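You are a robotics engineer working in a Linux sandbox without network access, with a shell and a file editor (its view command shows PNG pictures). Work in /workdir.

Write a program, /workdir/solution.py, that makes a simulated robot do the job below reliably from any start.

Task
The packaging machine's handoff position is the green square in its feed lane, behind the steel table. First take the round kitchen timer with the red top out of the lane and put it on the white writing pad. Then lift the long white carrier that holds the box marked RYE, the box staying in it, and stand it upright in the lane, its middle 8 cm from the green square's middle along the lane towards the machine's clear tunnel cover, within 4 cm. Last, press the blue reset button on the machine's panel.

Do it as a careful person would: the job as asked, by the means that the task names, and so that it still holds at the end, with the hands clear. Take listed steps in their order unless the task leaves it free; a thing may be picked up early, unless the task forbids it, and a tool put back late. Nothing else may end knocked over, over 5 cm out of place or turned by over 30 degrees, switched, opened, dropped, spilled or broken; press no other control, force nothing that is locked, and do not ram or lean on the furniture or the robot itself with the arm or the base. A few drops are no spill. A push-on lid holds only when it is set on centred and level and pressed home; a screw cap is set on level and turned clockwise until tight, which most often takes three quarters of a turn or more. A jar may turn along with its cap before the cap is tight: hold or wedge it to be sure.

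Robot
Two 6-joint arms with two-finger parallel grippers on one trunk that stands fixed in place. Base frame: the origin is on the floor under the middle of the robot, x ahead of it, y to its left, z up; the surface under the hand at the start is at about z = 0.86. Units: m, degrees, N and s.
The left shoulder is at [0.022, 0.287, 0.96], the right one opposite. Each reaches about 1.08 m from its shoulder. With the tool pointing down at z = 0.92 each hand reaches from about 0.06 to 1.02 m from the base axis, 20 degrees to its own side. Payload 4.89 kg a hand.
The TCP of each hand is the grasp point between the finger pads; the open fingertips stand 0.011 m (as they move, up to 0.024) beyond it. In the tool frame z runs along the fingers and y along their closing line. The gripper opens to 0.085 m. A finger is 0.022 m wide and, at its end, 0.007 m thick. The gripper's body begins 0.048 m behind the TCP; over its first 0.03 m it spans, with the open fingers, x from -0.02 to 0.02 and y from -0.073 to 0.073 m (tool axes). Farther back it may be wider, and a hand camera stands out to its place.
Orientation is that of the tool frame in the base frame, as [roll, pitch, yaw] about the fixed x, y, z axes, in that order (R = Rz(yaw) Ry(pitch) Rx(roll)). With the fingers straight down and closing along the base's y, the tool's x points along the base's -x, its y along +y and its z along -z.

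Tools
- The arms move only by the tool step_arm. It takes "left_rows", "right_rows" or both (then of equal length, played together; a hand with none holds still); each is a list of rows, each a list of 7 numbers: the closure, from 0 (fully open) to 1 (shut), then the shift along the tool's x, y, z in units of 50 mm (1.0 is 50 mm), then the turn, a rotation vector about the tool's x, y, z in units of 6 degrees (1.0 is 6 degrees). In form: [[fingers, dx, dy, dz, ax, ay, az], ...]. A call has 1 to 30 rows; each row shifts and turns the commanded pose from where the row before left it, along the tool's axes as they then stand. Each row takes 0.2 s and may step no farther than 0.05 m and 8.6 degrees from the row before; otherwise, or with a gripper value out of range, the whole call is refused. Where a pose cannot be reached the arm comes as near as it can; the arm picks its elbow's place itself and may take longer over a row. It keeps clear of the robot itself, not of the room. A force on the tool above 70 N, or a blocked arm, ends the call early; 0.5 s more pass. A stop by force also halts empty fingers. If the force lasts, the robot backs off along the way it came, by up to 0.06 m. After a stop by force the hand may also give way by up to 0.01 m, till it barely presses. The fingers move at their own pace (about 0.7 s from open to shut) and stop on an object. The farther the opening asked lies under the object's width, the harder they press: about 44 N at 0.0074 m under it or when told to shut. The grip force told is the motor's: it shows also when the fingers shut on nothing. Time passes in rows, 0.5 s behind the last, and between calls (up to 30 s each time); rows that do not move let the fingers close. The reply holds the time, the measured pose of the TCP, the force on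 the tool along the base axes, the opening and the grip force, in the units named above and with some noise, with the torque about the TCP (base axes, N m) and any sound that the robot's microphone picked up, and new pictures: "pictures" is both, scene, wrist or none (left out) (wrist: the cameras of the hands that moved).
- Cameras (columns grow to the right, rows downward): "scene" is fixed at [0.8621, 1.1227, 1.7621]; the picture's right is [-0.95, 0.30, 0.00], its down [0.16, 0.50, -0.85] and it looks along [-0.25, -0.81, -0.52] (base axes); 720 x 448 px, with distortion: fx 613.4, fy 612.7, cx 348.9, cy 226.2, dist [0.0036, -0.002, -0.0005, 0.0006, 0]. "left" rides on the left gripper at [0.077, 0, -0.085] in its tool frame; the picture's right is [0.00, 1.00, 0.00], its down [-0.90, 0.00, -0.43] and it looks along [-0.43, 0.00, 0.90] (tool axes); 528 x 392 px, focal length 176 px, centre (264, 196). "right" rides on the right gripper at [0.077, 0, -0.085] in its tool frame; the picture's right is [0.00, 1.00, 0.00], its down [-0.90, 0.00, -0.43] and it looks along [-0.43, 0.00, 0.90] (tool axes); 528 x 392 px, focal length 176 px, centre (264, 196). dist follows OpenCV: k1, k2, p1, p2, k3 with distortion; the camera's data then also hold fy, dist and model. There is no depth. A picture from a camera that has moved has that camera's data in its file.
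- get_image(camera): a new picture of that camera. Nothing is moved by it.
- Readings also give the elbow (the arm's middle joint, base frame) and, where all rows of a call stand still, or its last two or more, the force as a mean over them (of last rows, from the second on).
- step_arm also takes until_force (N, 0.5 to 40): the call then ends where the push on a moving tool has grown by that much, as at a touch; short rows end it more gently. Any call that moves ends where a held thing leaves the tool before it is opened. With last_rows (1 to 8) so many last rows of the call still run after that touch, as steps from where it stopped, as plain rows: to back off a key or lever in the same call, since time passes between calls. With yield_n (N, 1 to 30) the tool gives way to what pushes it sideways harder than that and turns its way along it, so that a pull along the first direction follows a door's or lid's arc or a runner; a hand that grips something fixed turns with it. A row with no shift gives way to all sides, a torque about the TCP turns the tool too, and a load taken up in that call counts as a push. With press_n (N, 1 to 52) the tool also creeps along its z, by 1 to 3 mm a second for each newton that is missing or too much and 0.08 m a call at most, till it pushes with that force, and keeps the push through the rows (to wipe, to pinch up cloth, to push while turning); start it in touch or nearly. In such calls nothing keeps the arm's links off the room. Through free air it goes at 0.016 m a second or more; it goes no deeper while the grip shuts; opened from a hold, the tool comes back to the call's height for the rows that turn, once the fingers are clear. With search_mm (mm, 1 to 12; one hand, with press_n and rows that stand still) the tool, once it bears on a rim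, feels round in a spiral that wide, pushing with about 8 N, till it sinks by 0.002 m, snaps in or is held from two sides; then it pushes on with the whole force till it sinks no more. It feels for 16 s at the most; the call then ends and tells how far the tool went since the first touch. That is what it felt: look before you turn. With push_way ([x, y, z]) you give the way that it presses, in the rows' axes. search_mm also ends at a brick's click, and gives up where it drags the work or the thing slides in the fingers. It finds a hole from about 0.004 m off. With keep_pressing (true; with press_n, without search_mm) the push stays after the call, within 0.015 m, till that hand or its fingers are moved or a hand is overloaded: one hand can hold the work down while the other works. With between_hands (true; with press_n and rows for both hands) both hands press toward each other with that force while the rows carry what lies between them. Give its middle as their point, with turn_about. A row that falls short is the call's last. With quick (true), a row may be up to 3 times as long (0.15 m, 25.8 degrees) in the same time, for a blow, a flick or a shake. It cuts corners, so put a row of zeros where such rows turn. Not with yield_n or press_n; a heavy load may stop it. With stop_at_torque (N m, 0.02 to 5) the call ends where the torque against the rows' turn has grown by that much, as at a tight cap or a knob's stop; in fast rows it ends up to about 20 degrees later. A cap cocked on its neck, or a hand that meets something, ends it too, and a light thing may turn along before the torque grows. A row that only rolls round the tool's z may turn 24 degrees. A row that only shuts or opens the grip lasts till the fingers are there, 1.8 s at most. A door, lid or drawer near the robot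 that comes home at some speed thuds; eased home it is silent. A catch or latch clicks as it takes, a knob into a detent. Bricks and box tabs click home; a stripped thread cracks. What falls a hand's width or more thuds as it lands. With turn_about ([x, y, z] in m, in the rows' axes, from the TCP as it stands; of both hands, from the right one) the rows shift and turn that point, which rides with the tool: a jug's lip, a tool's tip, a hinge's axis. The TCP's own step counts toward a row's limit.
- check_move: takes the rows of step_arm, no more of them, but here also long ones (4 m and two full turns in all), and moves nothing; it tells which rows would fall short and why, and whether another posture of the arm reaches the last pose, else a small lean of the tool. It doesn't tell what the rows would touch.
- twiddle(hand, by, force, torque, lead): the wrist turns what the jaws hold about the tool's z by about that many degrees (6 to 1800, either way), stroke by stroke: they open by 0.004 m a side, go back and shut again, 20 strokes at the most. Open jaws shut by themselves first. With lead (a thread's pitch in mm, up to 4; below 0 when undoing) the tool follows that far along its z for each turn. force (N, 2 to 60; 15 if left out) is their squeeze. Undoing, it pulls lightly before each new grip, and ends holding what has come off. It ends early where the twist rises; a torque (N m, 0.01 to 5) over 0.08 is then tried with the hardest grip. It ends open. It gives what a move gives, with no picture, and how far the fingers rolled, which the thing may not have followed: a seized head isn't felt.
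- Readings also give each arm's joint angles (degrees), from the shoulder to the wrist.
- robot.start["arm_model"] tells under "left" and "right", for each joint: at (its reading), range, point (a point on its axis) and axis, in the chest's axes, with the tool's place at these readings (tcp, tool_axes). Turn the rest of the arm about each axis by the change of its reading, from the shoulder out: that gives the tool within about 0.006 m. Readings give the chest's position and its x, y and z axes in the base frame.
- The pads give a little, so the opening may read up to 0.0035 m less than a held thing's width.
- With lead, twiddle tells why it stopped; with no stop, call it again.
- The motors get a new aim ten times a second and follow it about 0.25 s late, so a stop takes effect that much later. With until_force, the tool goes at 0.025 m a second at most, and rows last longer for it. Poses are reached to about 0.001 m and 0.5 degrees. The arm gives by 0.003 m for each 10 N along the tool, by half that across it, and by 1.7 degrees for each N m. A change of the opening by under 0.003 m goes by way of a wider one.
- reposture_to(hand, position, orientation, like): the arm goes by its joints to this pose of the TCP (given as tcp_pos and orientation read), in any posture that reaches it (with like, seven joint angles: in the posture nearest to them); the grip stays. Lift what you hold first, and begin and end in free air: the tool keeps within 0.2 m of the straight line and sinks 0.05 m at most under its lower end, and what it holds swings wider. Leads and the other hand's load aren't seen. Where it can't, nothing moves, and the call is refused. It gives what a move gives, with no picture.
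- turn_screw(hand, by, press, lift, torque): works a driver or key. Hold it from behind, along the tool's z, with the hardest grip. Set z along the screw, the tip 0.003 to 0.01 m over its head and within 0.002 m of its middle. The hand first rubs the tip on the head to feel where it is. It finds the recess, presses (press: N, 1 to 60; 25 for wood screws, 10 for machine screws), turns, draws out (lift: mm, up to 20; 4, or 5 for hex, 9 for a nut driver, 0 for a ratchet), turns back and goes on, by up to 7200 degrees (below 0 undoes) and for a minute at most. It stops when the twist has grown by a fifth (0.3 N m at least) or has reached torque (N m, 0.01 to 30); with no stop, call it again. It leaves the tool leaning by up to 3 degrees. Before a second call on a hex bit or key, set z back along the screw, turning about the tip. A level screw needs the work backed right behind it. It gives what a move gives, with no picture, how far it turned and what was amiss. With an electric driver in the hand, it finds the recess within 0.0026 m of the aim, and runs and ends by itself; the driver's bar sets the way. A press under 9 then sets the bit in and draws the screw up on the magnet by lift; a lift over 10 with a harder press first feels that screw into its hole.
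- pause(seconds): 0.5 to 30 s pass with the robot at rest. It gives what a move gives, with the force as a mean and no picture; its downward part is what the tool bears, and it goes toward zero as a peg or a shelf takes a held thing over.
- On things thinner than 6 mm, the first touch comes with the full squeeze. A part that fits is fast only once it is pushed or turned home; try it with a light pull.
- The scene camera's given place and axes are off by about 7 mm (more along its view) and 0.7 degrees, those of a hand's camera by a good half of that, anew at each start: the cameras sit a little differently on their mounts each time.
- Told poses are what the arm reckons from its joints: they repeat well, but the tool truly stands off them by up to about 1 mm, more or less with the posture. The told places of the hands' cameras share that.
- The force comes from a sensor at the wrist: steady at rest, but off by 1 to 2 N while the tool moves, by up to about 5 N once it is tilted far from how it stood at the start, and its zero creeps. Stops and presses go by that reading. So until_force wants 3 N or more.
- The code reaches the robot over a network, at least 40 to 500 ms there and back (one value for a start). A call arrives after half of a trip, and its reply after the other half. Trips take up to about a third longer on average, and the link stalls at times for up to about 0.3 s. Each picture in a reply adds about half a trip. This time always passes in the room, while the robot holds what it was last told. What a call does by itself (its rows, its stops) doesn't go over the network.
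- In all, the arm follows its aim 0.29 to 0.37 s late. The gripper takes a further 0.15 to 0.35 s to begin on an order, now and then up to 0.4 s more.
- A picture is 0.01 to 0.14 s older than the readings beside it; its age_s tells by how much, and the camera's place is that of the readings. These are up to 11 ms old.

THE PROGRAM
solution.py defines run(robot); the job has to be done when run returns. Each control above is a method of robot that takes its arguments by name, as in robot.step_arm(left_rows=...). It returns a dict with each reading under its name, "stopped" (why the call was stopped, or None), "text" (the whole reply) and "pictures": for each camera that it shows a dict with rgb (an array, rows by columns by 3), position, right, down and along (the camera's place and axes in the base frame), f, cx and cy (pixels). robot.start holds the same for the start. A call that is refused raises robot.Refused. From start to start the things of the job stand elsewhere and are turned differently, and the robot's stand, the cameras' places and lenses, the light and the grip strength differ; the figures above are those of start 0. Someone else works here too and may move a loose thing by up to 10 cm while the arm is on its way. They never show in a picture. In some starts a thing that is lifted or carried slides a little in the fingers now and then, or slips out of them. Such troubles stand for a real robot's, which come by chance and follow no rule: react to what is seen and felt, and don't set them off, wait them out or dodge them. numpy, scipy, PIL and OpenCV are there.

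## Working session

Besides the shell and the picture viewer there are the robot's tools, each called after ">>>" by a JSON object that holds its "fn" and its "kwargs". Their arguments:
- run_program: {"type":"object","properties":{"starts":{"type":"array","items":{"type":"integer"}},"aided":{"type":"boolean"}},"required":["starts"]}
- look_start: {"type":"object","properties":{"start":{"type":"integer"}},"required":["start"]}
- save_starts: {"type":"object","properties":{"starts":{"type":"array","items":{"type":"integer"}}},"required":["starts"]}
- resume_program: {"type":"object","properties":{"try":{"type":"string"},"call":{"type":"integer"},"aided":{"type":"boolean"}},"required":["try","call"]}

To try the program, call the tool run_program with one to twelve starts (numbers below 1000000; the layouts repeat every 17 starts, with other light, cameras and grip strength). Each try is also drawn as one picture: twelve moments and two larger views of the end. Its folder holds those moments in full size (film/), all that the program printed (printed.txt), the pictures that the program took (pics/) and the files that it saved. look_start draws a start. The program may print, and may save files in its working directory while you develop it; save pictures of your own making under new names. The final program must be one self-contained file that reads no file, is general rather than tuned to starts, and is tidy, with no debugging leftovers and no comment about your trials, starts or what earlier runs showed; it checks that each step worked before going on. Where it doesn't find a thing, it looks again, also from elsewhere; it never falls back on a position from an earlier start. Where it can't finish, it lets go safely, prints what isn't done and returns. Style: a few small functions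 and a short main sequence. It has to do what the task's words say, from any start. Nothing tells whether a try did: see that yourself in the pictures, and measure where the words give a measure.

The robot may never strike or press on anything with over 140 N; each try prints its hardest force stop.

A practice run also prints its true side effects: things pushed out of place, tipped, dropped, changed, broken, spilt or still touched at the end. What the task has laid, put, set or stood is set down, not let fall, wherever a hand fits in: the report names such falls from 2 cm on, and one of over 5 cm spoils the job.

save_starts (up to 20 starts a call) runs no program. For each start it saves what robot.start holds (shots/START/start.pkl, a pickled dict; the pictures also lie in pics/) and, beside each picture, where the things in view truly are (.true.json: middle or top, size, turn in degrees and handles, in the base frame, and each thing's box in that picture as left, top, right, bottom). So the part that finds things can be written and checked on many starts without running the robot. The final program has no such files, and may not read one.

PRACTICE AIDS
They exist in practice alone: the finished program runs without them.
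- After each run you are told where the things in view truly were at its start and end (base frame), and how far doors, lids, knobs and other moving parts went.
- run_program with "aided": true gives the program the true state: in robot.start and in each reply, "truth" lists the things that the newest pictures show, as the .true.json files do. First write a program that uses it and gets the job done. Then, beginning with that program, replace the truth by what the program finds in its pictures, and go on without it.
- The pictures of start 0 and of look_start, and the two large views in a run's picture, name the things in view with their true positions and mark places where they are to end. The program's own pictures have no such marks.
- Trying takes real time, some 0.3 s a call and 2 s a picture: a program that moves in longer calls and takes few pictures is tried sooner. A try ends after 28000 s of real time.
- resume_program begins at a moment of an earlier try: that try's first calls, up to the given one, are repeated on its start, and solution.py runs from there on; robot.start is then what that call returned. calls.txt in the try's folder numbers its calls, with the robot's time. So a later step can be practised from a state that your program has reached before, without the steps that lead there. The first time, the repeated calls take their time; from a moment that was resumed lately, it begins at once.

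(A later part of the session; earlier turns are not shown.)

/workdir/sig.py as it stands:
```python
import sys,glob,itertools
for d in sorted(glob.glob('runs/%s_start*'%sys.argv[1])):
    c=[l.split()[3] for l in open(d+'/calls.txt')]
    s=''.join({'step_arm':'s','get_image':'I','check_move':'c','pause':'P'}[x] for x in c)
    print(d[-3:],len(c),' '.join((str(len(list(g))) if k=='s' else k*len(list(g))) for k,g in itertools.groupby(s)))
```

View /workdir/runs/033_start316/film.png

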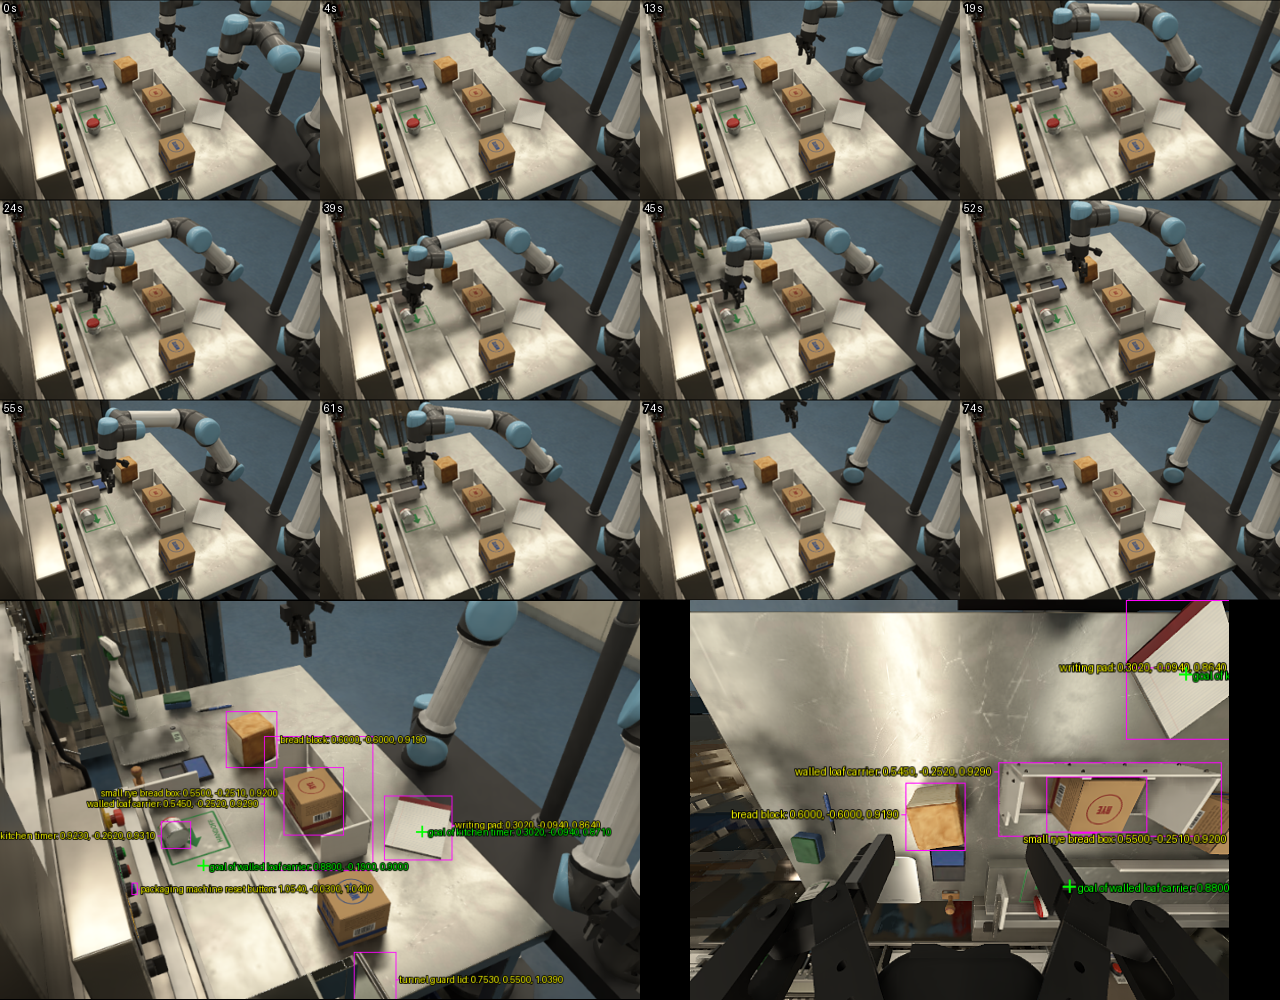

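```bash
cd /workdir && python3 sig.py 033; cat runs/033_start316/calls.txt | cut -c1-260; ls runs/033_start316/pics runs/033_start316/film
```

```text
310 101 1 I 1 II 1 II 1 I 1 I 1 I 1 I c 2 I 5 P 3 I 1 I 1 I c 5 I 1 I 1 I c 3 I 7 I c 7 I 1 I 2 II 14 II 3 I 1 I 6
311 108 1 I 1 II 1 II 1 I 1 I 1 I 1 I c 2 I 4 P 3 I 1 I 1 I c 2 I 7 I c 7 I 1 I 2 II 13 II 19 II 3 I 1 I 6
312 73 1 I 1 II 1 II 1 I 1 I 1 I 1 I c 2 I 7 I c 7 I 1 I 2 II 16 II 3 I 1 I 6
313 70 1 I 1 II 1 II 1 I 1 I 1 I 1 I c 2 I 7 I c 7 I 1 I 2 II 13 II 3 I 1 I 6
314 71 1 I 1 II 1 II 1 I 1 I 1 I 1 I c 2 I 7 I c 8 I 1 I 2 II 13 II 3 I 1 I 6
315 101 1 I 1 II 1 II 1 I 1 I 1 I 1 I c 2 I 3 I 1 I 1 I c 2 I 7 I c 8 I 1 I 2 II 14 II 15 II 3 I 1 I 6
316 47 1 I 1 II 1 II 1 I 1 I 1 I 1 I c 2 I 3 P 3 II 1 II 1 II 1 I 1 I 1 I ccc 3
317 130 1 I 1 II 1 II 1 I 1 I 1 I 1 I c 2 I 3 I 1 I 1 I c 2 I 2 P 3 I 1 I 1 I c 2 I 6 P 3 I 1 I 1 I c 2 I 5 I c 8 I 1 I 2 II 11 II 15 II 3 I 1 I 6
318 83 1 I 1 II 1 II 1 I 1 I 1 I 1 I c 5 I 1 I 1 I c 2 I 7 I c 7 I 1 I 2 II 15 II 3 I 1 I 6
319 70 1 I 1 II 1 II 1 I 1 I 1 I 1 I c 2 I 7 I c 7 I 1 I 2 II 13 II 3 I 1 I 6
1 3.6 s step_arm
2 4.1 s get_image
3 7.1 s step_arm
4 7.5 s get_image
5 8.3 s get_image
6 11.5 s step_arm
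7 12.0 s get_image
8 13.1 s get_image
9 16.5 s step_arm
10 16.9 s get_image
11 18.7 s step_arm
12 19.1 s get_image
13 20.9 s step_arm
14 21.4 s get_image
15 23.6 s step_arm
16 24.0 s get_image
17 25.0 s check_move
18 26.9 s step_arm
19 31.7 s step_arm
20 32.1 s get_image
21 34.7 s step_arm
22 36.6 s step_arm
23 39.1 s step_arm
24 41.1 s pause
25 43.8 s step_arm
26 45.3 s step_arm
27 47.0 s step_arm
28 47.4 s get_image
29 48.6 s get_image
30 50.6 s step_arm
31 51.0 s get_image
32 51.8 s get_image
33 53.8 s step_arm
34 54.2 s get_image
35 55.4 s get_image
36 58.1 s step_arm
37 58.5 s get_image
38 61.0 s step_arm
39 61.4 s get_image
40 63.8 s step_arm
41 64.2 s get_image
42 65.3 s check_move
43 65.8 s check_move
44 66.2 s check_move
45 67.9 s step_arm
46 69.5 s step_arm
47 73.5 s step_arm
runs/033_start316/film:
00_0s.png
01_4s.png
02_13s.png
03_19s.png
04_24s.png
05_39s.png
06_45s.png
07_52s.png
08_55s.png
09_61s.png
10_74s.png
11_74s.png

runs/033_start316/pics:
000_left.json
000_left.png
000_right.json
000_right.png
000_scene.json
000_scene.png
002_scene.json
002_scene.png
004_right.json
004_right.png
005_scene.json
005_scene.png
007_right.json
007_right.png
008_scene.json
008_scene.png
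010_right.json
010_right.png
013_right.json
013_right.png
015_right.json
015_right.png
017_right.json
017_right.png
023_right.json
023_right.png
033_right.json
033_right.png
034_scene.json
034_scene.png
036_right.json
036_right.png
037_scene.json
037_scene.png
039_right.json
039_right.png
040_scene.json
040_scene.png
042_right.json
042_right.png
045_right.json
045_right.png
047_right.json
047_right.png
```

```bash
cd /workdir && sed -n 1,400p solution.py
```

```text
"""Move the timer from the feed lane to the pad, stand the RYE carrier in the lane, press RESET.

Lengths are in metres and angles in degrees. A thing's pose is [x, y, z, roll, pitch, yaw] of
the middle of its foot; a hand's pose is (position, rotation matrix). Both are in the base frame.
"""
import itertools

import cv2
import numpy as np
from scipy.ndimage import map_coordinates
from scipy.spatial import cKDTree
from scipy.spatial.transform import Rotation

HANDS = ("left", "right")
OTHER = {"left": "right", "right": "left"}
SIDE = {"left": 1, "right": -1}
ARM_BASE = {hand: np.array([0.06, 0.42 * SIDE[hand], 0.96]) for hand in HANDS}
UP = np.array([0.0, 0.0, 1.0])
AHEAD = np.array([0.5, 0.0])
ATTEMPTS = 5
PICK_ATTEMPTS = 10
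TOUCH_ATTEMPTS = 10
WIDE_OPEN = 0.085
WALL_OPENING = 0.028
CLEAR_Z = 1.08
HOVER_Z = 1.05
APPROACH_Z = 1.01
TIMER_CARRY_Z = 1.014
# Places from which a hand looks for a thing: x and y from where it is expected, and z.
LOOKOUTS = [(-0.04, 0, 1.16), (0.03, 0.06, 1.22), (0.14, 0, 1.15), (-0.12, -0.08, 1.2), (0, 0, 1.32),
            (0, -0.25, 1.28), (0, 0.25, 1.28), (0.25, 0, 1.25), (-0.25, 0, 1.28)]

TABLE_Z = 0.86
LANE_Z = TABLE_Z + 0.04
PAD_Z = TABLE_Z + 0.008
LANE_HALF_WIDTH = 0.095
SQUARE_HALF = 0.075
PAD_HALF = np.array([0.074, 0.105])
TIMER_RADIUS = 0.031
TIMER_CAP_BASE = 0.05
TIMER_CAP_RADII = np.array([0.03, 0.03, 0.012])
BOX_TOP = 0.115
CARRIER_HALF = np.array([0.073, 0.194])
CARRIER_GOAL = np.array([-0.003, 0.08, 0.0])

# Ways to take the timer, in its own frame: heights over its foot, and leans (tilt, heading) of the tool.
STANDING_GRIPS = (0.021, 0.055), list(itertools.product((-25, -12, 0, 15, 25, 35), range(0, 360, 5)))
LYING_GRIPS = (0.03,), [(tilt, 180 * (tilt < 0)) for tilt in (-115, -90, -70, -50, 40, 55, 70, 90, 115)]
# Tops of the carrier's walls in its own frame: start, end, normal.
CARRIER_RIMS = [((-0.065, -0.175, 0.118), (-0.065, 0.19, 0.118), (1, 0, 0)),
                ((-0.06, 0.189, 0.119), (0.066, 0.189, 0.119), (0, 1, 0)),
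                ((-0.064, -0.185, 0.138), (0.016, -0.185, 0.138), (0, 1, 0)),
                ((0.026, -0.185, 0.086), (0.064, -0.185, 0.086), (0, 1, 0)),
                ((0.07, -0.17, 0.03), (0.07, -0.1, 0.03), (1, 0, 0)),
                ((0.07, 0.1, 0.03), (0.07, 0.17, 0.03), (1, 0, 0))]
# Where each hand pinches its end wall, and how far it leans forward to reach the lane.
CARRIER_GRIPS = {"left": ((-0.004, 0.189, 0.095), 30), "right": ((-0.004, -0.185, 0.108), 15)}
# The machine's parts in the green square's frame: x range, y range, top.
MACHINE = {"bed": ((-0.1, 0.1), (-0.22, 0.55), 0.0),
           "near rail": ((-0.1, -0.09), (0.16, 0.55), 0.03),
           "far rail": ((0.09, 0.1), (-0.22, 0.55), 0.03),
           "guide": ((0.115, 0.16), (-0.22, 0.55), 0.04),
           "carriage": ((0.112, 0.16), (-0.15, -0.12), 0.055),
           "pusher": ((-0.078, 0.16), (-0.19, -0.15), 0.08),
           "knobs": ((0.15, 0.2), (0.09, 0.5), 0.14),
           "panel": ((0.15, 0.2), (0.09, 0.5), 0.24)}
BUTTON_PLANE = 0.167

CELL = 0.003
GRID = np.stack(np.meshgrid(np.arange(0.1, 1.1, CELL), np.arange(-0.9, 0.7, CELL), indexing="ij"), -1)


# ---------------------------------------------------------------- geometry

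def placed(poses, points):
    """Base-frame places of a thing's own points, for one pose or for many."""
    poses = np.asarray(poses, float)
    axes = Rotation.from_euler("xyz", poses[..., 3:], degrees=True).as_matrix()
    origin = poses[:3] if poses.ndim == 1 else poses[:, None, :3]
    return np.asarray(points, float) @ np.swapaxes(axes, -1, -2) + origin


def axes_of(pose):
    return Rotation.from_euler("xyz", pose[3:], degrees=True).as_matrix()


def relative(pose, point):
    """A base-frame point in a thing's own frame."""
    return (point[..., :3] - pose[:3]) @ axes_of(pose)


def upright(xy, z, yaw=0.0):
    return np.array([xy[0], xy[1], z, 0.0, 0.0, yaw])


def lying(pose):
    return pose[..., 4] > 45


def outline(edges, spacing):
    """Points along (start, end, normal) edges, and the normal at each of them."""
    runs = [np.linspace(a, b, 2 + int(np.linalg.norm(np.subtract(a, b)) / spacing)) for a, b, _ in edges]
    return np.vstack(runs), np.vstack([[edge[2]] * len(run) for edge, run in zip(edges, runs)])


def best_fit(score, guess, spread, count=400):
    """Maximise a batched score round a guess, by sampling ever closer to the best so far."""
    rng = np.random.default_rng(0)
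    best, spread = np.array([guess], float), np.array(spread, float)
    for shrink in 0.6 ** np.arange(11):
        steps = shrink * spread * rng.uniform(-1, 1, (count, len(spread)))
        tried = np.vstack([best, best[rng.integers(len(best), size=count)] + steps])
        scores = score(tried)
        best = tried[np.argsort(-scores)[:6]]
    return best[0], scores.max()


# ---------------------------------------------------------------- seeing

class View:
    """A picture, balanced so that the steel is grey, as log brightness and colour channels."""

    def __init__(self, picture, shift=0.0):
        rgb = picture["rgb"].astype(np.float32) + 8
        high, low = rgb.max(2), rgb.min(2)
        steel = rgb[(high >= np.percentile(high, 40)) & (high < 255) & (low > 0.6 * high)]
        if len(steel):
            rgb /= np.median(steel / steel.mean(1, keepdims=True), 0)
        r, g, b = np.moveaxis(np.log(cv2.GaussianBlur(rgb, (0, 0), 0.7)), 2, 0)
        self.light = np.exp((r + g + b) / 3) / 255
        self.red = r - g - abs(g - b)
        self.green = g - np.maximum(r, b)
        self.blue = b - np.maximum(r, g)
        self.brown = np.float32((r - g > 0.09) & (g - b > 0.14))
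        self.eye = np.array(picture["position"]) + shift
        self.axes = np.array([picture["right"], picture["down"], picture["along"]])
        self.focal = picture["f"]
        self.centre = np.array([picture["cx"], picture["cy"]]) - 0.5

    def read(self, channel, points, outside=np.nan):
        """The channel's values where these base-frame points show."""
        local = (points - self.eye) @ self.axes.T
        pixel = self.focal * local[..., :2] / np.maximum(local[..., 2:], 1e-4) + self.centre
        return map_coordinates(channel, [pixel[..., 1], pixel[..., 0]], order=1, cval=outside)

    def contrast(self, channel, poses, here, there):
        """How much higher the channel is at a thing's points `here` than at its points `there`."""
        return np.nan_to_num(self.read(channel, placed(poses, here)) - self.read(channel, placed(poses, there)))

    def from_above(self, channel, z):
        """The channel laid out on GRID, true to scale for what lies at height z."""
        return self.read(channel, np.dstack([GRID, np.full(GRID.shape[:2], z)]), outside=0.0)


def patches(mask):
    """Middle, length, width and long side's direction of each patch in a mask on GRID."""
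    for contour in cv2.findContours(np.uint8(mask), cv2.RETR_EXTERNAL, cv2.CHAIN_APPROX_NONE)[0]:
        middle, size, angle = cv2.minAreaRect(np.float32(GRID[contour[:, 0, 1], contour[:, 0, 0]]))
        yield np.array(middle), max(size) + CELL, min(size) + CELL, angle + 90 * (size[1] > size[0])


def peak(scores):
    """Place and value of the highest score on GRID."""
    cell = np.unravel_index(scores.argmax(), scores.shape)
    return GRID[cell], scores[cell]


def mount_error(views, poses):
    """How far a hand's camera sits off its told place (tool axes), from the open fingers' outline."""
    points, normals = outline([
        ((0.011, 0.0425, 0.0068), (0.011, 0.0480, 0.0068), (1, 0, 1)),
        ((0.006, 0.0426, 0.0105), (-0.008, 0.0426, 0.0105), (0, -1, 0)),
        ((-0.011, 0.0426, 0.006), (-0.011, 0.0426, -0.022), (0, -1, 0)),
        ((0.011, 0.0491, 0.0055), (0.011, 0.0491, 0.000), (0, 1, 0)),
        ((0.011, 0.0526, -0.007), (0.011, 0.0526, -0.024), (0, 1, 0))], 0.002)
    points, normals = (np.vstack([half, half * [1, -1, 1]]) for half in (points, 0.0008 * normals))

    def score(shifts):
        total = 0
        for view, (tcp, axes) in zip(views, poses):
            beside, on = (view.read(view.light, tcp + (points + way * normals - shifts[:, None]) @ axes.T, 0.0)
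                          for way in (1, -1))
            total += np.tanh(3 * (beside - on)).mean(1)
        return total
    return best_fit(score, np.zeros(3), [0.015, 0.015, 0.02], 1500)[0]


def find_lane(view):
    """Pose of the green square; its y axis runs along the lane, towards the tunnel."""
    half, cells = SQUARE_HALF, round(2 * SQUARE_HALF / CELL)
    green = np.clip(view.from_above(view.green, LANE_Z), 0, 0.15)
    frame = np.pad(np.zeros((cells - 3, cells - 3), np.float32), 2, constant_values=1)
    middle, _ = peak(cv2.filter2D(green - cv2.blur(green, (15, 15)), -1, frame))
    points, normals = outline([((-half, s * half, 0), (half, s * half, 0), (0, s, 0)) for s in (1, -1)]
                              + [((s * half, -half, 0), (s * half, half, 0), (s, 0, 0)) for s in (1, -1)], 0.005)

    def score(poses):
        return np.mean([np.tanh(5 * view.contrast(view.green, poses, points, points + gap * normals)).mean(1)
                        for gap in (-0.009, -0.005, 0.005, 0.009)], 0)
    pose, quality = best_fit(score, upright(middle, LANE_Z), [0.02, 0.02, 0, 0, 0, 12], 200)
    return pose if quality > 0.12 else None


def cap_shows(view, poses, points):
    """For each pose of the timer, which of these points are in line with the red dome on its top."""
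    axes = Rotation.from_euler("xyz", poses[:, 3:], degrees=True).as_matrix()
    eye = ((view.eye - poses[:, None, :3]) @ axes - TIMER_CAP_BASE * UP) / TIMER_CAP_RADII
    rays = (points - view.eye) @ axes / TIMER_CAP_RADII
    rays /= np.linalg.norm(rays, axis=2, keepdims=True)
    nearest = -(eye * rays).sum(2)
    inside = 1 + nearest ** 2 - (eye ** 2).sum(2)
    return (inside > 0) & (eye[..., 2] + (nearest - np.sqrt(abs(inside))) * rays[..., 2] > 0)


def fit_timer(view, redness, middle, z, yaws):
    """Pose and fit of a timer whose top is the red patch at `middle`: standing, or lying along one of `yaws`."""
    steps = np.linspace(-0.06, 0.06, 48)
    points = np.array(list(itertools.product(middle[0] + steps, middle[1] + steps, [z + TIMER_CAP_BASE])))
    red = view.read(redness, points, 0.0) > 0.45

    def overlap(poses):
        shows = cap_shows(view, poses, points)
        return (shows & red).sum(1) / (1 + (shows | red).sum(1)) - 0.12 * lying(poses)

    fits = [best_fit(overlap, upright(middle, z), [0.01, 0.01, 0, 0, 0, 0], 30)]
    for yaw in yaws:
        foot = placed(upright(middle, z + TIMER_RADIUS, yaw), [-TIMER_CAP_BASE, 0, 0])
        fits.append(best_fit(overlap, np.r_[foot, 0, 90, yaw], [0.025, 0.025, 0, 0, 0, 25], 100))
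    return max(fits, key=lambda fit: fit[1])


def find_timer(view, lane):
    """Pose of the timer in the lane or on the table, standing or lying, from its red top.

    Where the top runs together with the pad's duller binding, only vivid red is counted.
    """
    vivid = np.minimum(view.red, cv2.dilate(view.red, np.ones((3, 3))) - 0.4)
    for redness in (view.red, vivid):
        fits = []
        for z in (LANE_Z, (TABLE_Z + PAD_Z) / 2):
            for middle, length, width, angle in patches(view.from_above(redness, z + TIMER_CAP_BASE) > 0.45):
                across = relative(lane, upright(middle, z))[0]
                supported = across < LANE_HALF_WIDTH and (across > -LANE_HALF_WIDTH) == (z == LANE_Z)
                if supported and 0.035 < length < 0.12:
                    yaws = (angle - 90, angle + 90) if width < 0.85 * length else ()
                    fits.append(fit_timer(view, redness, middle, z, yaws))
        pose, quality = max(fits, key=lambda fit: fit[1], default=(None, 0))
        if quality > 0.6:
            return pose
    return None


def timer_is_at(view, timer):
    """Whether the near edge of the red top shows where a timer standing here has it, unless a box hides it."""
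    towards = view.eye - timer[:3]
    angles = np.arctan2(towards[1], towards[0]) + np.linspace(-0.8, 0.8, 9)
    inside, outside = (np.c_[radius * np.cos(angles), radius * np.sin(angles), np.full(9, TIMER_CAP_BASE)]
                       for radius in (TIMER_RADIUS - 0.012, TIMER_RADIUS + 0.012))
    hidden = view.read(view.brown, placed(timer, inside), 0.0) > 0.5
    return ((view.contrast(view.red, timer, inside, outside) > 0.25) | hidden).mean() > 0.7


def find_pad(view):
    """Pose of the pad's top: its red binding, and the side of it on which the paper lies."""
    x, y = PAD_HALF
    edge, normals = outline([((-x, -y, 0), (x, -y, 0), (0, -1, 0))]
                            + [((s * x, -y, 0), (s * x, 0.075, 0), (s, 0, 0)) for s in (1, -1)], 0.008)
    binding, outward = outline([((-x, b, 0), (x, b, 0), (0, s, 0)) for b, s in ((0.084, -1), (y, 1))]
                               + [((s * x, 0.088, 0), (s * x, 0.101, 0), (s, 0, 0)) for s in (1, -1)], 0.006)
    paper = np.array(list(itertools.product(np.linspace(-0.06, 0.06, 5), np.linspace(-0.09, 0.07, 6), [0])))

    def score(poses):
        step = view.contrast(view.light, poses, edge - 0.003 * normals, edge + 0.003 * normals)
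        slope = view.contrast(view.light, poses, edge - 0.009 * normals, edge - 0.003 * normals)
        red = view.contrast(view.red, poses, binding - 0.003 * outward, binding + 0.003 * outward)
        return (np.tanh(15 * abs(step)) - np.tanh(15 * abs(slope))).mean(1) + 2 * np.tanh(2 * red).mean(1)

    found = []
    for middle, length, width, angle in patches(view.from_above(view.red, PAD_Z) > 0.28):
        if 0.08 < length < 0.18 and 0.014 < width < 0.042:
            for yaw in (angle, angle + 180):
                guess = upright(placed(upright(middle, PAD_Z, yaw), [0, -0.095, 0]), PAD_Z, yaw)
                slack = 0.01 + max(x - length / 2, 0)
                pose, quality = best_fit(score, guess, [slack, slack, 0, 0, 0, 4], 150)
                whiteness = np.median(view.read(view.light, placed(pose, paper), 1.0)) / np.median(view.light)
                found.append((quality - 0.5 * (whiteness < 0.8), pose))
    found.sort(key=lambda item: -item[0])
    return found[0][1] if found and found[0][0] > max(1.2, found[1][0] + 0.2) else None


def find_rye_box(view, z):
    """Place of the brown box that has red lettering on its top, if it stands at height z."""
    brown = cv2.blur(view.from_above(view.brown, z + BOX_TOP), (33, 33))
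    red = view.from_above(view.red, z + BOX_TOP)
    lettering = cv2.blur(red, (7, 7)) - cv2.blur(red, (19, 19))
    middle, strength = peak(lettering * (brown > 0.85))
    return middle if strength > 0.08 else None


def find_carrier(*views, expected=None):
    """Pose of the carrier round the RYE box, from the bright tops of its walls."""
    rim, normals = outline(CARRIER_RIMS, 0.01)

    def score(poses):
        ridges = [view.contrast(view.light, poses, rim + way * 0.0015 * normals, rim + way * 0.007 * normals)
                  for view in views for way in (1, -1)]
        return np.tanh(6 * np.hstack(ridges)).mean(1)

    z = TABLE_Z if expected is None else expected[2]
    boxes = [box for box in (find_rye_box(view, z) for view in views) if box is not None]
    fits = [best_fit(score, upright(box, z), [0.02, 0.06, 0, 0, 0, 30], 1500) for box in boxes]
    if boxes and expected is not None:
        fits.append(best_fit(score, expected, [0.02, 0.03, 0, 0, 0, 5], 600))
    pose, quality = max(fits, key=lambda fit: fit[1], default=(None, 0))
    return pose if quality > 0.2 else None


def find_button(view, lane):
    """Middle of the blue cap on the machine's panel."""
    along, up = np.meshgrid(np.arange(0.05, 0.5, 0.001), np.arange(0.08, 0.3, 0.001))
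    panel = placed(lane, np.dstack([np.full(up.shape, BUTTON_PLANE), along, up]))
    blue = view.read(view.blue, panel, 0.0)
    solid = cv2.blur(blue, (13, 13))
    cell = np.unravel_index(solid.argmax(), solid.shape)
    cap = (blue > solid[cell] / 2) & (np.linalg.norm(panel - panel[cell], axis=2) < 0.02)
    return panel[cap].mean(0) if solid[cell] > 0.25 and 200 < cap.sum() < 800 else None


def slab(pose, x_range, y_range, top):
    """Points that cover the top of a block."""
    xs, ys = (np.linspace(low, high, 2 + int((high - low) / 0.008)) for low, high in (x_range, y_range))
    return placed(pose, list(itertools.product(xs, ys, [top])))


def obstacles(views, lane):
    """Points on top of the machine's parts and of the brown boxes and loaves in these views."""
    tops = [slab(lane, *part) for part in MACHINE.values()]
    for view in views:
        solid = cv2.morphologyEx(view.brown, cv2.MORPH_CLOSE, np.ones((15, 15)))
        column = np.uint8(view.from_above(solid, TABLE_Z + 0.105) * view.from_above(solid, TABLE_Z + 0.022) > 0.5)
        cells = GRID[::2, ::2][cv2.morphologyEx(column, cv2.MORPH_OPEN, np.ones((9, 9)))[::2, ::2] > 0]
        points = np.c_[cells, np.full(len(cells), TABLE_Z + BOX_TOP)]
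        tops.append(points[relative(lane, points)[:, 0] < -LANE_HALF_WIDTH])
    return np.vstack(tops)


# ---------------------------------------------------------------- moving

class Trouble(Exception):
    """A step cannot be finished."""


def tool(tilt, heading=0.0, roll=0.0):
    """Tool axes for fingers that point down, leant by `tilt` towards `heading`."""
    return Rotation.from_euler("ZYZ", [heading, 180 - tilt, roll], degrees=True).as_matrix()


def angle_between(axes, other):
    return np.degrees(Rotation.from_matrix(axes.T @ other).magnitude())


def nearer_hand(point):
    return "left" if point[1] > 0 else "right"


def within_reach(hand, point):
    """The point, drawn in towards the arm's base as far as a slightly leant tool needs."""
    base = ARM_BASE[hand][:2]
    reach = 0.13 + np.sqrt(0.8 ** 2 - (point[2] - 0.73) ** 2)
    out = point[:2] - base
    return np.r_[base + out * min(1, reach / np.linalg.norm(out)), point[2]]


class Rig:
    """The two arms and the cameras, worked in base-frame poses."""

    def __init__(self, robot):
        self.robot, self.state = robot, robot.start
        self.closure, self.unloaded = dict.fromkeys(HANDS, 0.0), {}
        self.mount = {hand: mount_error([View(robot.start["pictures"][hand])], [self.pose(hand)]) for hand in HANDS}

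    def pose(self, hand):
        axes = Rotation.from_euler("xyz", self.state[hand + "_orientation"], degrees=True).as_matrix()
        return np.array(self.state[hand + "_tcp_pos"]), axes

    def holds(self, hand, thinnest=0.003, thickest=0.075):
        return self.closure[hand] == 1 and thinnest < self.state[hand + "_width"] < thickest

    def bears(self, hand):
        """Whether the hand holds a thing that does not push back from below."""
        return self.holds(hand) and self.state[hand + "_wrist_force"][2] < self.unloaded[hand] + 0.5

    def look(self, camera):
        picture = self.robot.get_image(camera=camera)["pictures"][camera]
        return View(picture, self.pose(camera)[1] @ self.mount[camera] if camera in HANDS else 0.0)

    def rows(self, hand, goal, count):
        position, axes = self.pose(hand)
        shift, turn = (goal[0] - position) / count, Rotation.from_matrix(axes.T @ goal[1]).as_rotvec() / count
        return [np.r_[self.closure[hand], shift @ axes @ Rotation.from_rotvec(k * turn).as_matrix() / 0.05,
```

```bash
cd /workdir && sed -n 400,800p solution.py
```

```text
        return [np.r_[self.closure[hand], shift @ axes @ Rotation.from_rotvec(k * turn).as_matrix() / 0.05,
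                      np.degrees(turn) / 6].tolist() for k in range(count)]

    def reaches(self, hand, goal):
        reply = self.robot.check_move(**{hand + "_rows": self.rows(hand, goal, 1)})
        return f"{hand} hand would fall short" not in reply

    def move(self, goals, step=0.04, **options):
        """Take hands straight to their goals, together. False if something stopped them."""
        count = 1
        for hand, (position, axes) in goals.items():
            turn = angle_between(self.pose(hand)[1], axes)
            count = max(count, 1 + int(np.linalg.norm(position - self.pose(hand)[0]) / step), 1 + int(turn / 7))
        rows = {hand + "_rows": self.rows(hand, goal, count) for hand, goal in goals.items()}
        for first in range(0, count, 30):
            self.state = self.robot.step_arm(**{key: rows[key][first:first + 30] for key in rows}, **options)
            if self.state["stopped"]:
                if "left the tool" in self.state["stopped"]:
                    self.state = self.robot.pause(seconds=1)  # so that the empty fingers read as shut
                return False
        return True

    def shift(self, hands, by, step=0.03, **options):
        return self.move({hand: (self.pose(hand)[0] + by, self.pose(hand)[1]) for hand in hands}, step, **options)

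    def grip(self, hands, opening):
        self.unloaded.update({hand: self.state[hand + "_wrist_force"][2] for hand in hands})
        self.closure.update(dict.fromkeys(hands, 1 - opening / WIDE_OPEN))
        self.state = self.robot.step_arm(**{hand + "_rows": [[self.closure[hand]] + [0] * 6] * 3 for hand in hands})

    def rise(self, hands):
        """Go straight up to where the hands pass over everything."""
        low = {hand: self.pose(hand) for hand in hands if self.pose(hand)[0][2] < CLEAR_Z - 0.005}
        if low:
            self.move({hand: (np.r_[tcp[:2], CLEAR_Z], axes) for hand, (tcp, axes) in low.items()}, 0.025)

    def park(self, hands):
        self.rise(hands)
        self.closure.update(dict.fromkeys(hands, 0.0))
        self.move({hand: (np.array([0.45, 0.55 * SIDE[hand], 1.22]), tool(0)) for hand in hands})


def look_round(rig, hand, find, near):
    """Look for a thing from above where it is expected, then from other places, helped by the scene camera."""
    for attempt, lookout in enumerate(LOOKOUTS):
        if attempt or near is None:
            guesses = (find(rig.look("scene")), near, AHEAD)
            near = next(guess for guess in guesses if guess is not None)
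        spot = np.clip(np.r_[near[:2], 0] + lookout, [0.3, -0.65, 0], [0.82, 0.4, 2])
        rig.rise([hand])
        rig.move({hand: (within_reach(hand, spot), tool(8))})
        found = find(rig.look(hand))
        if found is not None:
            return found
    return None


def seek(rig, hand, name, find, near=None):
    """Find a thing with this hand's camera, else with the other hand's, over its side of the table."""
    found = look_round(rig, hand, find, near)
    if found is None:
        rig.park([hand])
        found = look_round(rig, OTHER[hand], find, AHEAD - [0.05, 0.22 * SIDE[hand]])
        rig.park([OTHER[hand]])
    if found is None:
        raise Trouble(f"{name} was not found")
    return found


def let_go(rig, hands, opening):
    """Lower what the hands hold until it pushes back on each, then open and lift them. True if it was set down."""
    hanging = list(filter(rig.holds, hands))
    for _ in range(TOUCH_ATTEMPTS):
        if hanging:
            lowest = min(rig.pose(hand)[0][2] for hand in hanging)
            rig.shift(hanging, (TABLE_Z + 0.015 - lowest) * UP, 0.004, until_force=7)
            rig.shift(hands, -0.005 * UP)
            hanging = list(filter(rig.bears, hands))
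    set_down = all(map(rig.holds, hands)) and not hanging
    rig.grip(hands, opening)
    rig.rise(hands)
    return set_down


# ---------------------------------------------------------------- the timer

def hand_shape():
    """Points round the open fingers, their knuckles, the hand camera and the wrist (tool frame)."""
    sections = [(0, 0.011, 0.05, 0.011), (0, 0.011, 0.053, -0.008), (0, 0.014, 0.06, -0.022),
                (0, 0.018, 0.072, -0.032), (0, 0.02, 0.073, -0.06), (0, 0.04, 0.073, -0.085),
                (0.085, 0.025, 0.04, -0.075), (-0.05, 0.022, 0.03, -0.095),
                (0, 0.045, 0.045, -0.13), (0, 0.05, 0.05, -0.17), (0, 0.05, 0.05, -0.21)]
    return np.array([(x + i * half_x, j * half_y, z) for x, half_x, half_y, z in sections
                     for i in (-1, 0, 1) for j in (-1, -0.5, 0, 0.5, 1)])


def over(point):
    """Where the hand stands before it goes down to a point: lower where the arm's reach ends."""
    return np.r_[point[:2], np.interp(point[0], [0.72, 0.82], [HOVER_Z, APPROACH_Z])]


def wrist_is_free(hand, tcp, axes):
    """Whether the forearm's end stays within reach and above the table's things on the way down to a pose."""
    link = np.cross(np.cross(UP, tcp - ARM_BASE[hand]), axes[:, 2])
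    offset = 0.1 * link / np.linalg.norm(link) - 0.242 * axes[:, 2]
    return (tcp + offset)[2] > 1.055 and np.linalg.norm(over(tcp) + offset - ARM_BASE[hand]) < 0.83


def roomy_grip(rig, hand, timer, heights, leans, tops, failed=()):
    """Height, tilt and hand pose of the grip with most room round the timer, unlike the poses that failed."""
    natural = tool(15, np.degrees(np.arctan2(timer[1] - 0.29 * SIDE[hand], timer[0])) / 2)
    shape, options = hand_shape(), []
    for height in heights:
        tcp = placed(timer, height * UP)
        tree = cKDTree(tops[tops[:, 2] > tcp[2] - 0.018])
        for tilt, heading in leans:
            axes = axes_of(timer) @ tool(tilt, heading)
            if angle_between(natural, axes) < 135 and wrist_is_free(hand, tcp, axes):
                swept = tcp + shape @ axes.T + np.arange(0, 0.13, 0.01)[:, None, None] * UP
                room = min(tree.query(swept, distance_upper_bound=0.02)[0].min(), 0.02)
                again = any(np.linalg.norm(tcp - place) < 0.012 and angle_between(axes, turn) < 25
                            for place, turn in failed)
                awkward = 4e-5 * angle_between(natural, axes) + 1e-4 * abs(tilt - 15) + 0.3 * height
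                options.append((awkward - room + (room < 0.007) + again, height, tilt, (tcp, axes)))
    for _, height, tilt, (tcp, axes) in sorted(options, key=lambda option: option[0]):
        if rig.reaches(hand, (over(tcp), axes)):
            return height, tilt, (tcp, axes)
    raise Trouble("the timer's place is out of reach")


def pick_timer(rig, hand, timer, lane, tops, failed):
    """Grip the timer and give the grip's height and tilt. A grip that misses is added to `failed`."""
    spot = placed(timer, 0.1 * UP)
    rig.move({hand: (within_reach(hand, np.array([spot[0] + 0.05, spot[1], HOVER_Z])), tool(15))})
    seen = find_timer(rig.look(hand), lane)
    timer = timer if seen is None else seen
    grips = LYING_GRIPS if lying(timer) else STANDING_GRIPS
    height, tilt, (tcp, axes) = roomy_grip(rig, hand, timer, *grips, tops, failed)
    rig.move({hand: (over(tcp), axes)}, 0.015)
    rig.move({hand: (tcp, axes)}, 0.005, until_force=7)
    short = rig.pose(hand)[0][2] - tcp[2]
    if lying(timer):
        between_fingers = short < 0.011
    else:
        between_fingers = height + short < 0.059 and timer_is_at(rig.look(hand), timer)
    if between_fingers:
        rig.grip([hand], 0)
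    if rig.holds(hand, thinnest=0.054):
        return relative(timer, rig.pose(hand)[0])[2], tilt
    failed.append((tcp, axes))
    return None


def timer_route(start, end, lane, carrier):
    """Corners that lead straight out of the lane and round the carrier's end, over the bare table."""
    across, along, _ = relative(lane, start)
    route = [start, placed(lane, [min(across, -LANE_HALF_WIDTH - 0.048), along, 0])]
    start, end = relative(carrier, route[-1]), relative(carrier, end)
    room = CARRIER_HALF + 0.052
    if (abs(np.linspace(start, end)[:, :2]) < room - 0.015).all(1).any():
        sides = np.clip([start[0], end[0]], -room[0], room[0])
        route += list(placed(carrier, [(x, np.copysign(room[1], end[1]), 0) for x in sides]))
    return route


def bring_timer(rig, hand, height, tilt, route, pad, tops):
    """Carry the held timer to just over the pad's middle, or until it gets lost."""
    def carry_to(point, z, axes):
        return rig.move({hand: (np.r_[point[:2], z], axes)}, 0.025) and rig.holds(hand)

    z, axes = TIMER_CARRY_Z + height, tool(np.clip(tilt, 8, 35), -20 * SIDE[hand])
    if not (carry_to(route[0], over(route[0])[2], rig.pose(hand)[1])
            and all(carry_to(within_reach(hand, np.r_[corner[:2], z]), z, axes) for corner in route)
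            and carry_to(pad, CLEAR_Z, axes)):
        return
    for camera in (hand, "scene"):
        seen = find_pad(rig.look(camera))
        if seen is not None:
            pad = seen
            break
    leans = [(np.clip(tilt, -50, 40), heading) for heading in range(0, 360, 5)]
    _, _, (tcp, axes) = roomy_grip(rig, hand, pad, [height], leans, tops)
    if carry_to(tcp, HOVER_Z, axes):
        carry_to(tcp, tcp[2] + 0.07, axes)


def move_timer(rig, lane, pad, carrier):
    """Stand the timer on the pad, see that it is there, and give the pad's pose."""
    hand, near, set_down, failed = "right", lane, False, []
    walls = [slab(carrier, *zip(-CARRIER_HALF, CARRIER_HALF), 0.12),
             placed(carrier, outline(CARRIER_RIMS, 0.005)[0])]
    for _ in range(PICK_ATTEMPTS):
        timer = seek(rig, hand, "the timer", lambda view: find_timer(view, lane), near)
        if set_down and not lying(timer):
            pad = seek(rig, hand, "the pad", find_pad, timer)
            if (abs(relative(pad, timer)[:2]) < PAD_HALF - TIMER_RADIUS).all():
                return pad
        if hand != nearer_hand(timer):
            rig.park([hand])
            hand = OTHER[hand]
        rig.move({hand: (within_reach(hand, np.r_[timer[:2], 0] + LOOKOUTS[0]), tool(8))})
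        tops = np.vstack([obstacles([rig.look(hand)], lane), *walls])
        grip = pick_timer(rig, hand, timer, lane, tops, failed)
        if grip is not None:
            bring_timer(rig, hand, *grip, timer_route(rig.pose(hand)[0], pad, lane, carrier), pad, tops)
        near = rig.pose(hand)[0]
        set_down = let_go(rig, [hand], WIDE_OPEN)
    raise Trouble("the timer did not get onto the pad")


# ---------------------------------------------------------------- the carrier

def wall_grips(carrier, above=0.0):
    return {hand: (placed(carrier, point + above * UP), axes_of(carrier) @ tool(tilt))
            for hand, (point, tilt) in CARRIER_GRIPS.items()}


def hover_over_carrier(rig, carrier):
    """Bring a hand over each end wall, and give the carrier's pose once both cameras confirm it."""
    for _ in range(ATTEMPTS):
        rig.closure.update(dict.fromkeys(HANDS, 1 - WALL_OPENING / WIDE_OPEN))
        rig.move(wall_grips(carrier, 0.095))
        views = [rig.look(hand) for hand in HANDS]
        seen = find_carrier(*views, expected=carrier)
        if seen is None:
            rig.park(["left"])
            seen = seek(rig, "right", "the carrier", lambda view: find_carrier(view, expected=carrier), carrier)
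        elif np.linalg.norm(seen[:3] - carrier[:3]) < 0.008 and abs(seen[5] - carrier[5]) < 2:
            return seen, views
        carrier = seen
    raise Trouble("the carrier could not be made out")


def pick_carrier(rig, carrier):
    grips = wall_grips(carrier)
    rig.move(wall_grips(carrier, 0.07), 0.015)
    rig.move(grips, 0.005, until_force=5)
    if all(rig.pose(hand)[0][2] < grips[hand][0][2] + 0.012 for hand in HANDS):
        rig.grip(HANDS, 0)
    return all(rig.holds(hand, thickest=0.013) for hand in HANDS)


def regain_wall(rig, hand, carrier):
    """Follow the end that has dropped out of a hand down its arc, by touch, and pinch it again."""
    hinge = CARRIER_GRIPS[OTHER[hand]][0]
    dropped = carrier + np.array([0, 0, 0, -25, 0, 4]) * SIDE[hand]
    dropped[:3] += placed(carrier, hinge) - placed(dropped, hinge)
    rig.grip([hand], 0.045)
    rig.move({hand: wall_grips(dropped)[hand]}, 0.005, until_force=6)
    rig.shift([hand], 0.005 * UP)
    rig.grip([hand], 0)


def gaps(carrier, points, margin=0.0):
    """How far each point lies outside the carrier's footprint."""
    return (abs(relative(carrier, points)[:, :2]) - CARRIER_HALF - margin).max(1)


def carrier_way(start, lane, pad, tops):
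    """Corners that lead the carrier ahead until it clears the pad, then along to the roomiest crossing."""
    def corners(along, ahead=0.0):
        x, y, _ = relative(lane, start) + [ahead, 0, 0]
        points = [start, *placed(lane, [(x, y, 0), (x, along, 0), (CARRIER_GOAL[0], along, 0), CARRIER_GOAL])]
        return np.array([upright(point, 0, yaw) for point, yaw in zip(points, 2 * [start[5]] + 3 * [lane[5]])])

    def room(way, points, enough):
        return min(enough, *(gaps(pose, points).min() for pose in np.vstack(np.linspace(way[:-1], way[1:], 20))))

    tall, paper = tops[tops[:, 2] > LANE_Z + 0.06], slab(pad, *zip(-PAD_HALF, PAD_HALF), 0)
    crossing = max(CARRIER_GOAL[1] + np.linspace(-0.06, 0.06, 41),
                   key=lambda along: room(corners(along)[2:4], tall, 0.03) - 0.1 * abs(along - CARRIER_GOAL[1]))
    return max((corners(crossing, ahead) for ahead in np.linspace(0, 0.14, 8)),
               key=lambda way: round(room(way, paper, 0.012) + room(way[:3], tall, 0.012), 3))


def carrier_route(start, way, tops):
    """Poses that take the carrier along its way, rising only where it has to."""
    def height_for(pose):
        return max(start[2] + 0.035, tops[gaps(pose, tops) < 0.016, 2].max(initial=0) + 0.045)

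    route = [upright(start, height_for(way[0]), start[5])]
    for a, b in zip(way, way[1:]):
        poses = np.linspace(a, b, 30)
        for here, ahead in zip(poses, poses[1:]):
            if height_for(ahead) > route[-1][2]:
                route += [upright(here, z, here[5]) for z in (route[-1][2], height_for(ahead))]
        if abs(b - a).max() > 0.002:
            route.append(upright(b, route[-1][2], b[5]))
    return route


def bring_carrier(rig, carrier, lane, pad, tops):
    """Take the held carrier over its place in the lane, and give the pose that it got to.

    If a hand loses it, or an end slides down in the fingers (which bends both wrists the same
    way), it is taken only as far as the last free place on the table, to be gripped anew.
    """
    tops = tops[(gaps(carrier, tops) > 0.02) | (tops[:, 2] < LANE_Z + 0.05)]
    way_back = []
    for carrier in carrier_route(carrier, carrier_way(carrier, lane, pad, tops), tops):
        held = rig.move(wall_grips(carrier), 0.02) and all(map(rig.holds, HANDS))
        level = abs(sum(rig.state[hand + "_moment"][0] for hand in HANDS)) < 1.0
        carrier[:3] += rig.pose("right")[0] - wall_grips(carrier)["right"][0]
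        if gaps(carrier, tops, margin=(0.01, 0.028)).min() > 0:
            if not (held and level):
                break
            way_back = []
        elif not held:
            for hand in HANDS:
                if rig.holds(OTHER[hand]) and not rig.holds(hand):
                    regain_wall(rig, hand, carrier)
            for carrier in reversed(way_back + [carrier]):
                rig.move(wall_grips(carrier), 0.015)
            break
        way_back.append(carrier)
    return carrier


def move_carrier(rig, lane, pad, carrier):
    """Stand the carrier in the lane, and see that it is at its place."""
    rig.move(wall_grips(carrier, 0.17))
    set_down = False
    for _ in range(PICK_ATTEMPTS):
        carrier, views = hover_over_carrier(rig, carrier)
        off = abs(relative(lane, carrier) - CARRIER_GOAL)
        if set_down and (off < [0.009, 0.02, 0.008]).all():
            return
        if pick_carrier(rig, carrier):
            carrier = bring_carrier(rig, carrier, lane, pad, obstacles(views, lane))
            carrier[2] = LANE_Z if relative(lane, carrier)[0] > -LANE_HALF_WIDTH else TABLE_Z
        set_down = let_go(rig, HANDS, WALL_OPENING)
    raise Trouble("the carrier did not get to its place in the lane")


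# ---------------------------------------------------------------- the button

def press_reset(rig, lane):
    """Find the blue button with a hand camera and press it with the shut fingers until it clicks."""
    button = placed(lane, [BUTTON_PLANE, 0.25, 0.14])
    hand = nearer_hand(button)
    rig.park([OTHER[hand]])
    rig.closure[hand] = 0.0
    rig.shift([hand], [-0.03, 0, 0.04])
    inward = axes_of(lane)[:, 0]
    axes = tool(55, lane[5] - 15 * SIDE[hand], 90)
    fingertip = axes @ [0.008 * SIDE[hand], 0.006, 0.024]

    def aim(back, up=0.0):
        return {hand: (button - fingertip - back * inward + up * UP, axes)}

    for attempt in range(ATTEMPTS):
        rig.closure[hand] = 0.0
        for back, up in ((0.14 + 0.02 * attempt, 0.08), (0.06 + 0.01 * attempt, 0.02 + 0.01 * attempt)):
            rig.move(aim(back, up))
            seen = find_button(rig.look(hand), lane)
            button = button if seen is None else seen
        if seen is None:
            continue
        rig.grip([hand], 0)
        rig.move(aim(0.02), 0.01)
        rig.move(aim(-0.015), 0.0015, until_force=10)
        clicked = "click" in rig.state["text"]
        rig.move(aim(0.05, 0.01), 0.02)
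        if clicked:
            rig.move(aim(0.14, 0.1))
            return
    raise Trouble("the blue button was not heard to click")


# ---------------------------------------------------------------- the job

def run(robot):
    rig = Rig(robot)
    to_do = ["timer onto the pad", "carrier into the lane", "reset button"]
    try:
        rig.park(["left"])
        pad = seek(rig, "right", "the pad", find_pad)
        carrier = seek(rig, "right", "the carrier", find_carrier)
        lane = seek(rig, "right", "the green square", find_lane)
        pad = move_timer(rig, lane, pad, carrier)
        to_do.pop(0)
        move_carrier(rig, lane, pad, carrier)
        to_do.pop(0)
        press_reset(rig, lane)
        to_do.pop(0)
    except (Trouble, robot.Refused) as trouble:
        print(f"Stopped: {trouble}. Not done: {', '.join(to_do)}.")
        let_go(rig, HANDS, WIDE_OPEN)
    rig.park(HANDS)
```

```bash
cd /workdir && ls; cat sheet.py; python3 sheet.py runs/033_start316/pics 3 1 023_right 033_right 036_right 039_right 045_right 047_right; cat final.py; cat mk.sh; cat mkf.py
```

```text
aided1.py
base.py
debug.py
ev.py
final.py
fm2.py
fmap.py
force.py
kin.py
ly.py
ly2.py
ly3.py
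mid.sh
mk.sh
mkf.py
o0.txt
o1.txt
ob.py
old_part1.py
old_part2.py
ov.py
p1.py
part1.py
part2.py
peek.py
pics
rt.py
rt2.py
runs
runview.py
sheet.py
short.sh
shots
sig.py
sl.py
sol_020.py
sol_021.py
sol_032.py
solution.py
start0
t1.py
t10.py
t2.py
t3.py
t4.py
t5.py
t6.py
t7.py
t8.py
t9.py
tab.py
util.py
v
v2_part1.py
v2_part2.py
v3_part1.py
v3_part2.py
wr.py
import sys
from util import *
# sheet.py dir ncols scale names...
d=sys.argv[1]; n=int(sys.argv[2]); s=float(sys.argv[3])
ims=[]
for nm in sys.argv[4:]:
    for f in sorted(glob.glob(f'{d}/pics/{nm}.png')):
        m=cv2.imread(f); m=cv2.resize(m,None,fx=s,fy=s,interpolation=cv2.INTER_CUBIC if s>1 else cv2.INTER_AREA)
        cv2.putText(m,f.split('/')[-3][-9:]+' '+f.split('/')[-1][:-4],(3,14),0,0.45,(0,255,255),1); ims.append(m)
H=max(m.shape[0] for m in ims); W=max(m.shape[1] for m in ims)
ims=[cv2.copyMakeBorder(m,0,H-m.shape[0],0,W-m.shape[1],0) for m in ims]
cv2.imwrite('v/a.png',grid(ims,n))
import re
s=open('part1.py').read()+open('part2.py').read()
out=[]
for l in s.split('\n'):
    if re.match(r"\s*Q(\[|\.setdefault|=\{\})",l): continue
    out.append(re.sub(r"; Q\[.*$","",l))
s='\n'.join(out)
assert not re.search(r"\bQ\b",s)
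open('solution.py','w').write(s)
print(len(out),'lines; longest',max(map(len,out)))
cat part1.py part2.py debug.py > solution.py
import sys,os
from util import load
C=eval(sys.argv[1]); os.system('sh mk.sh')
open('solution.py','a').write(open('force.py').read()+'CASES=%r\n'%{'%.4f'%load(k)['left_tcp_pos'][0]:v for k,v in C.items()})Traceback (most recent call last):
  File "/workdir/sheet.py", line 10, in <module>
    H=max(m.shape[0] for m in ims); W=max(m.shape[1] for m in ims)
ValueError: max() iterable argument is empty
```

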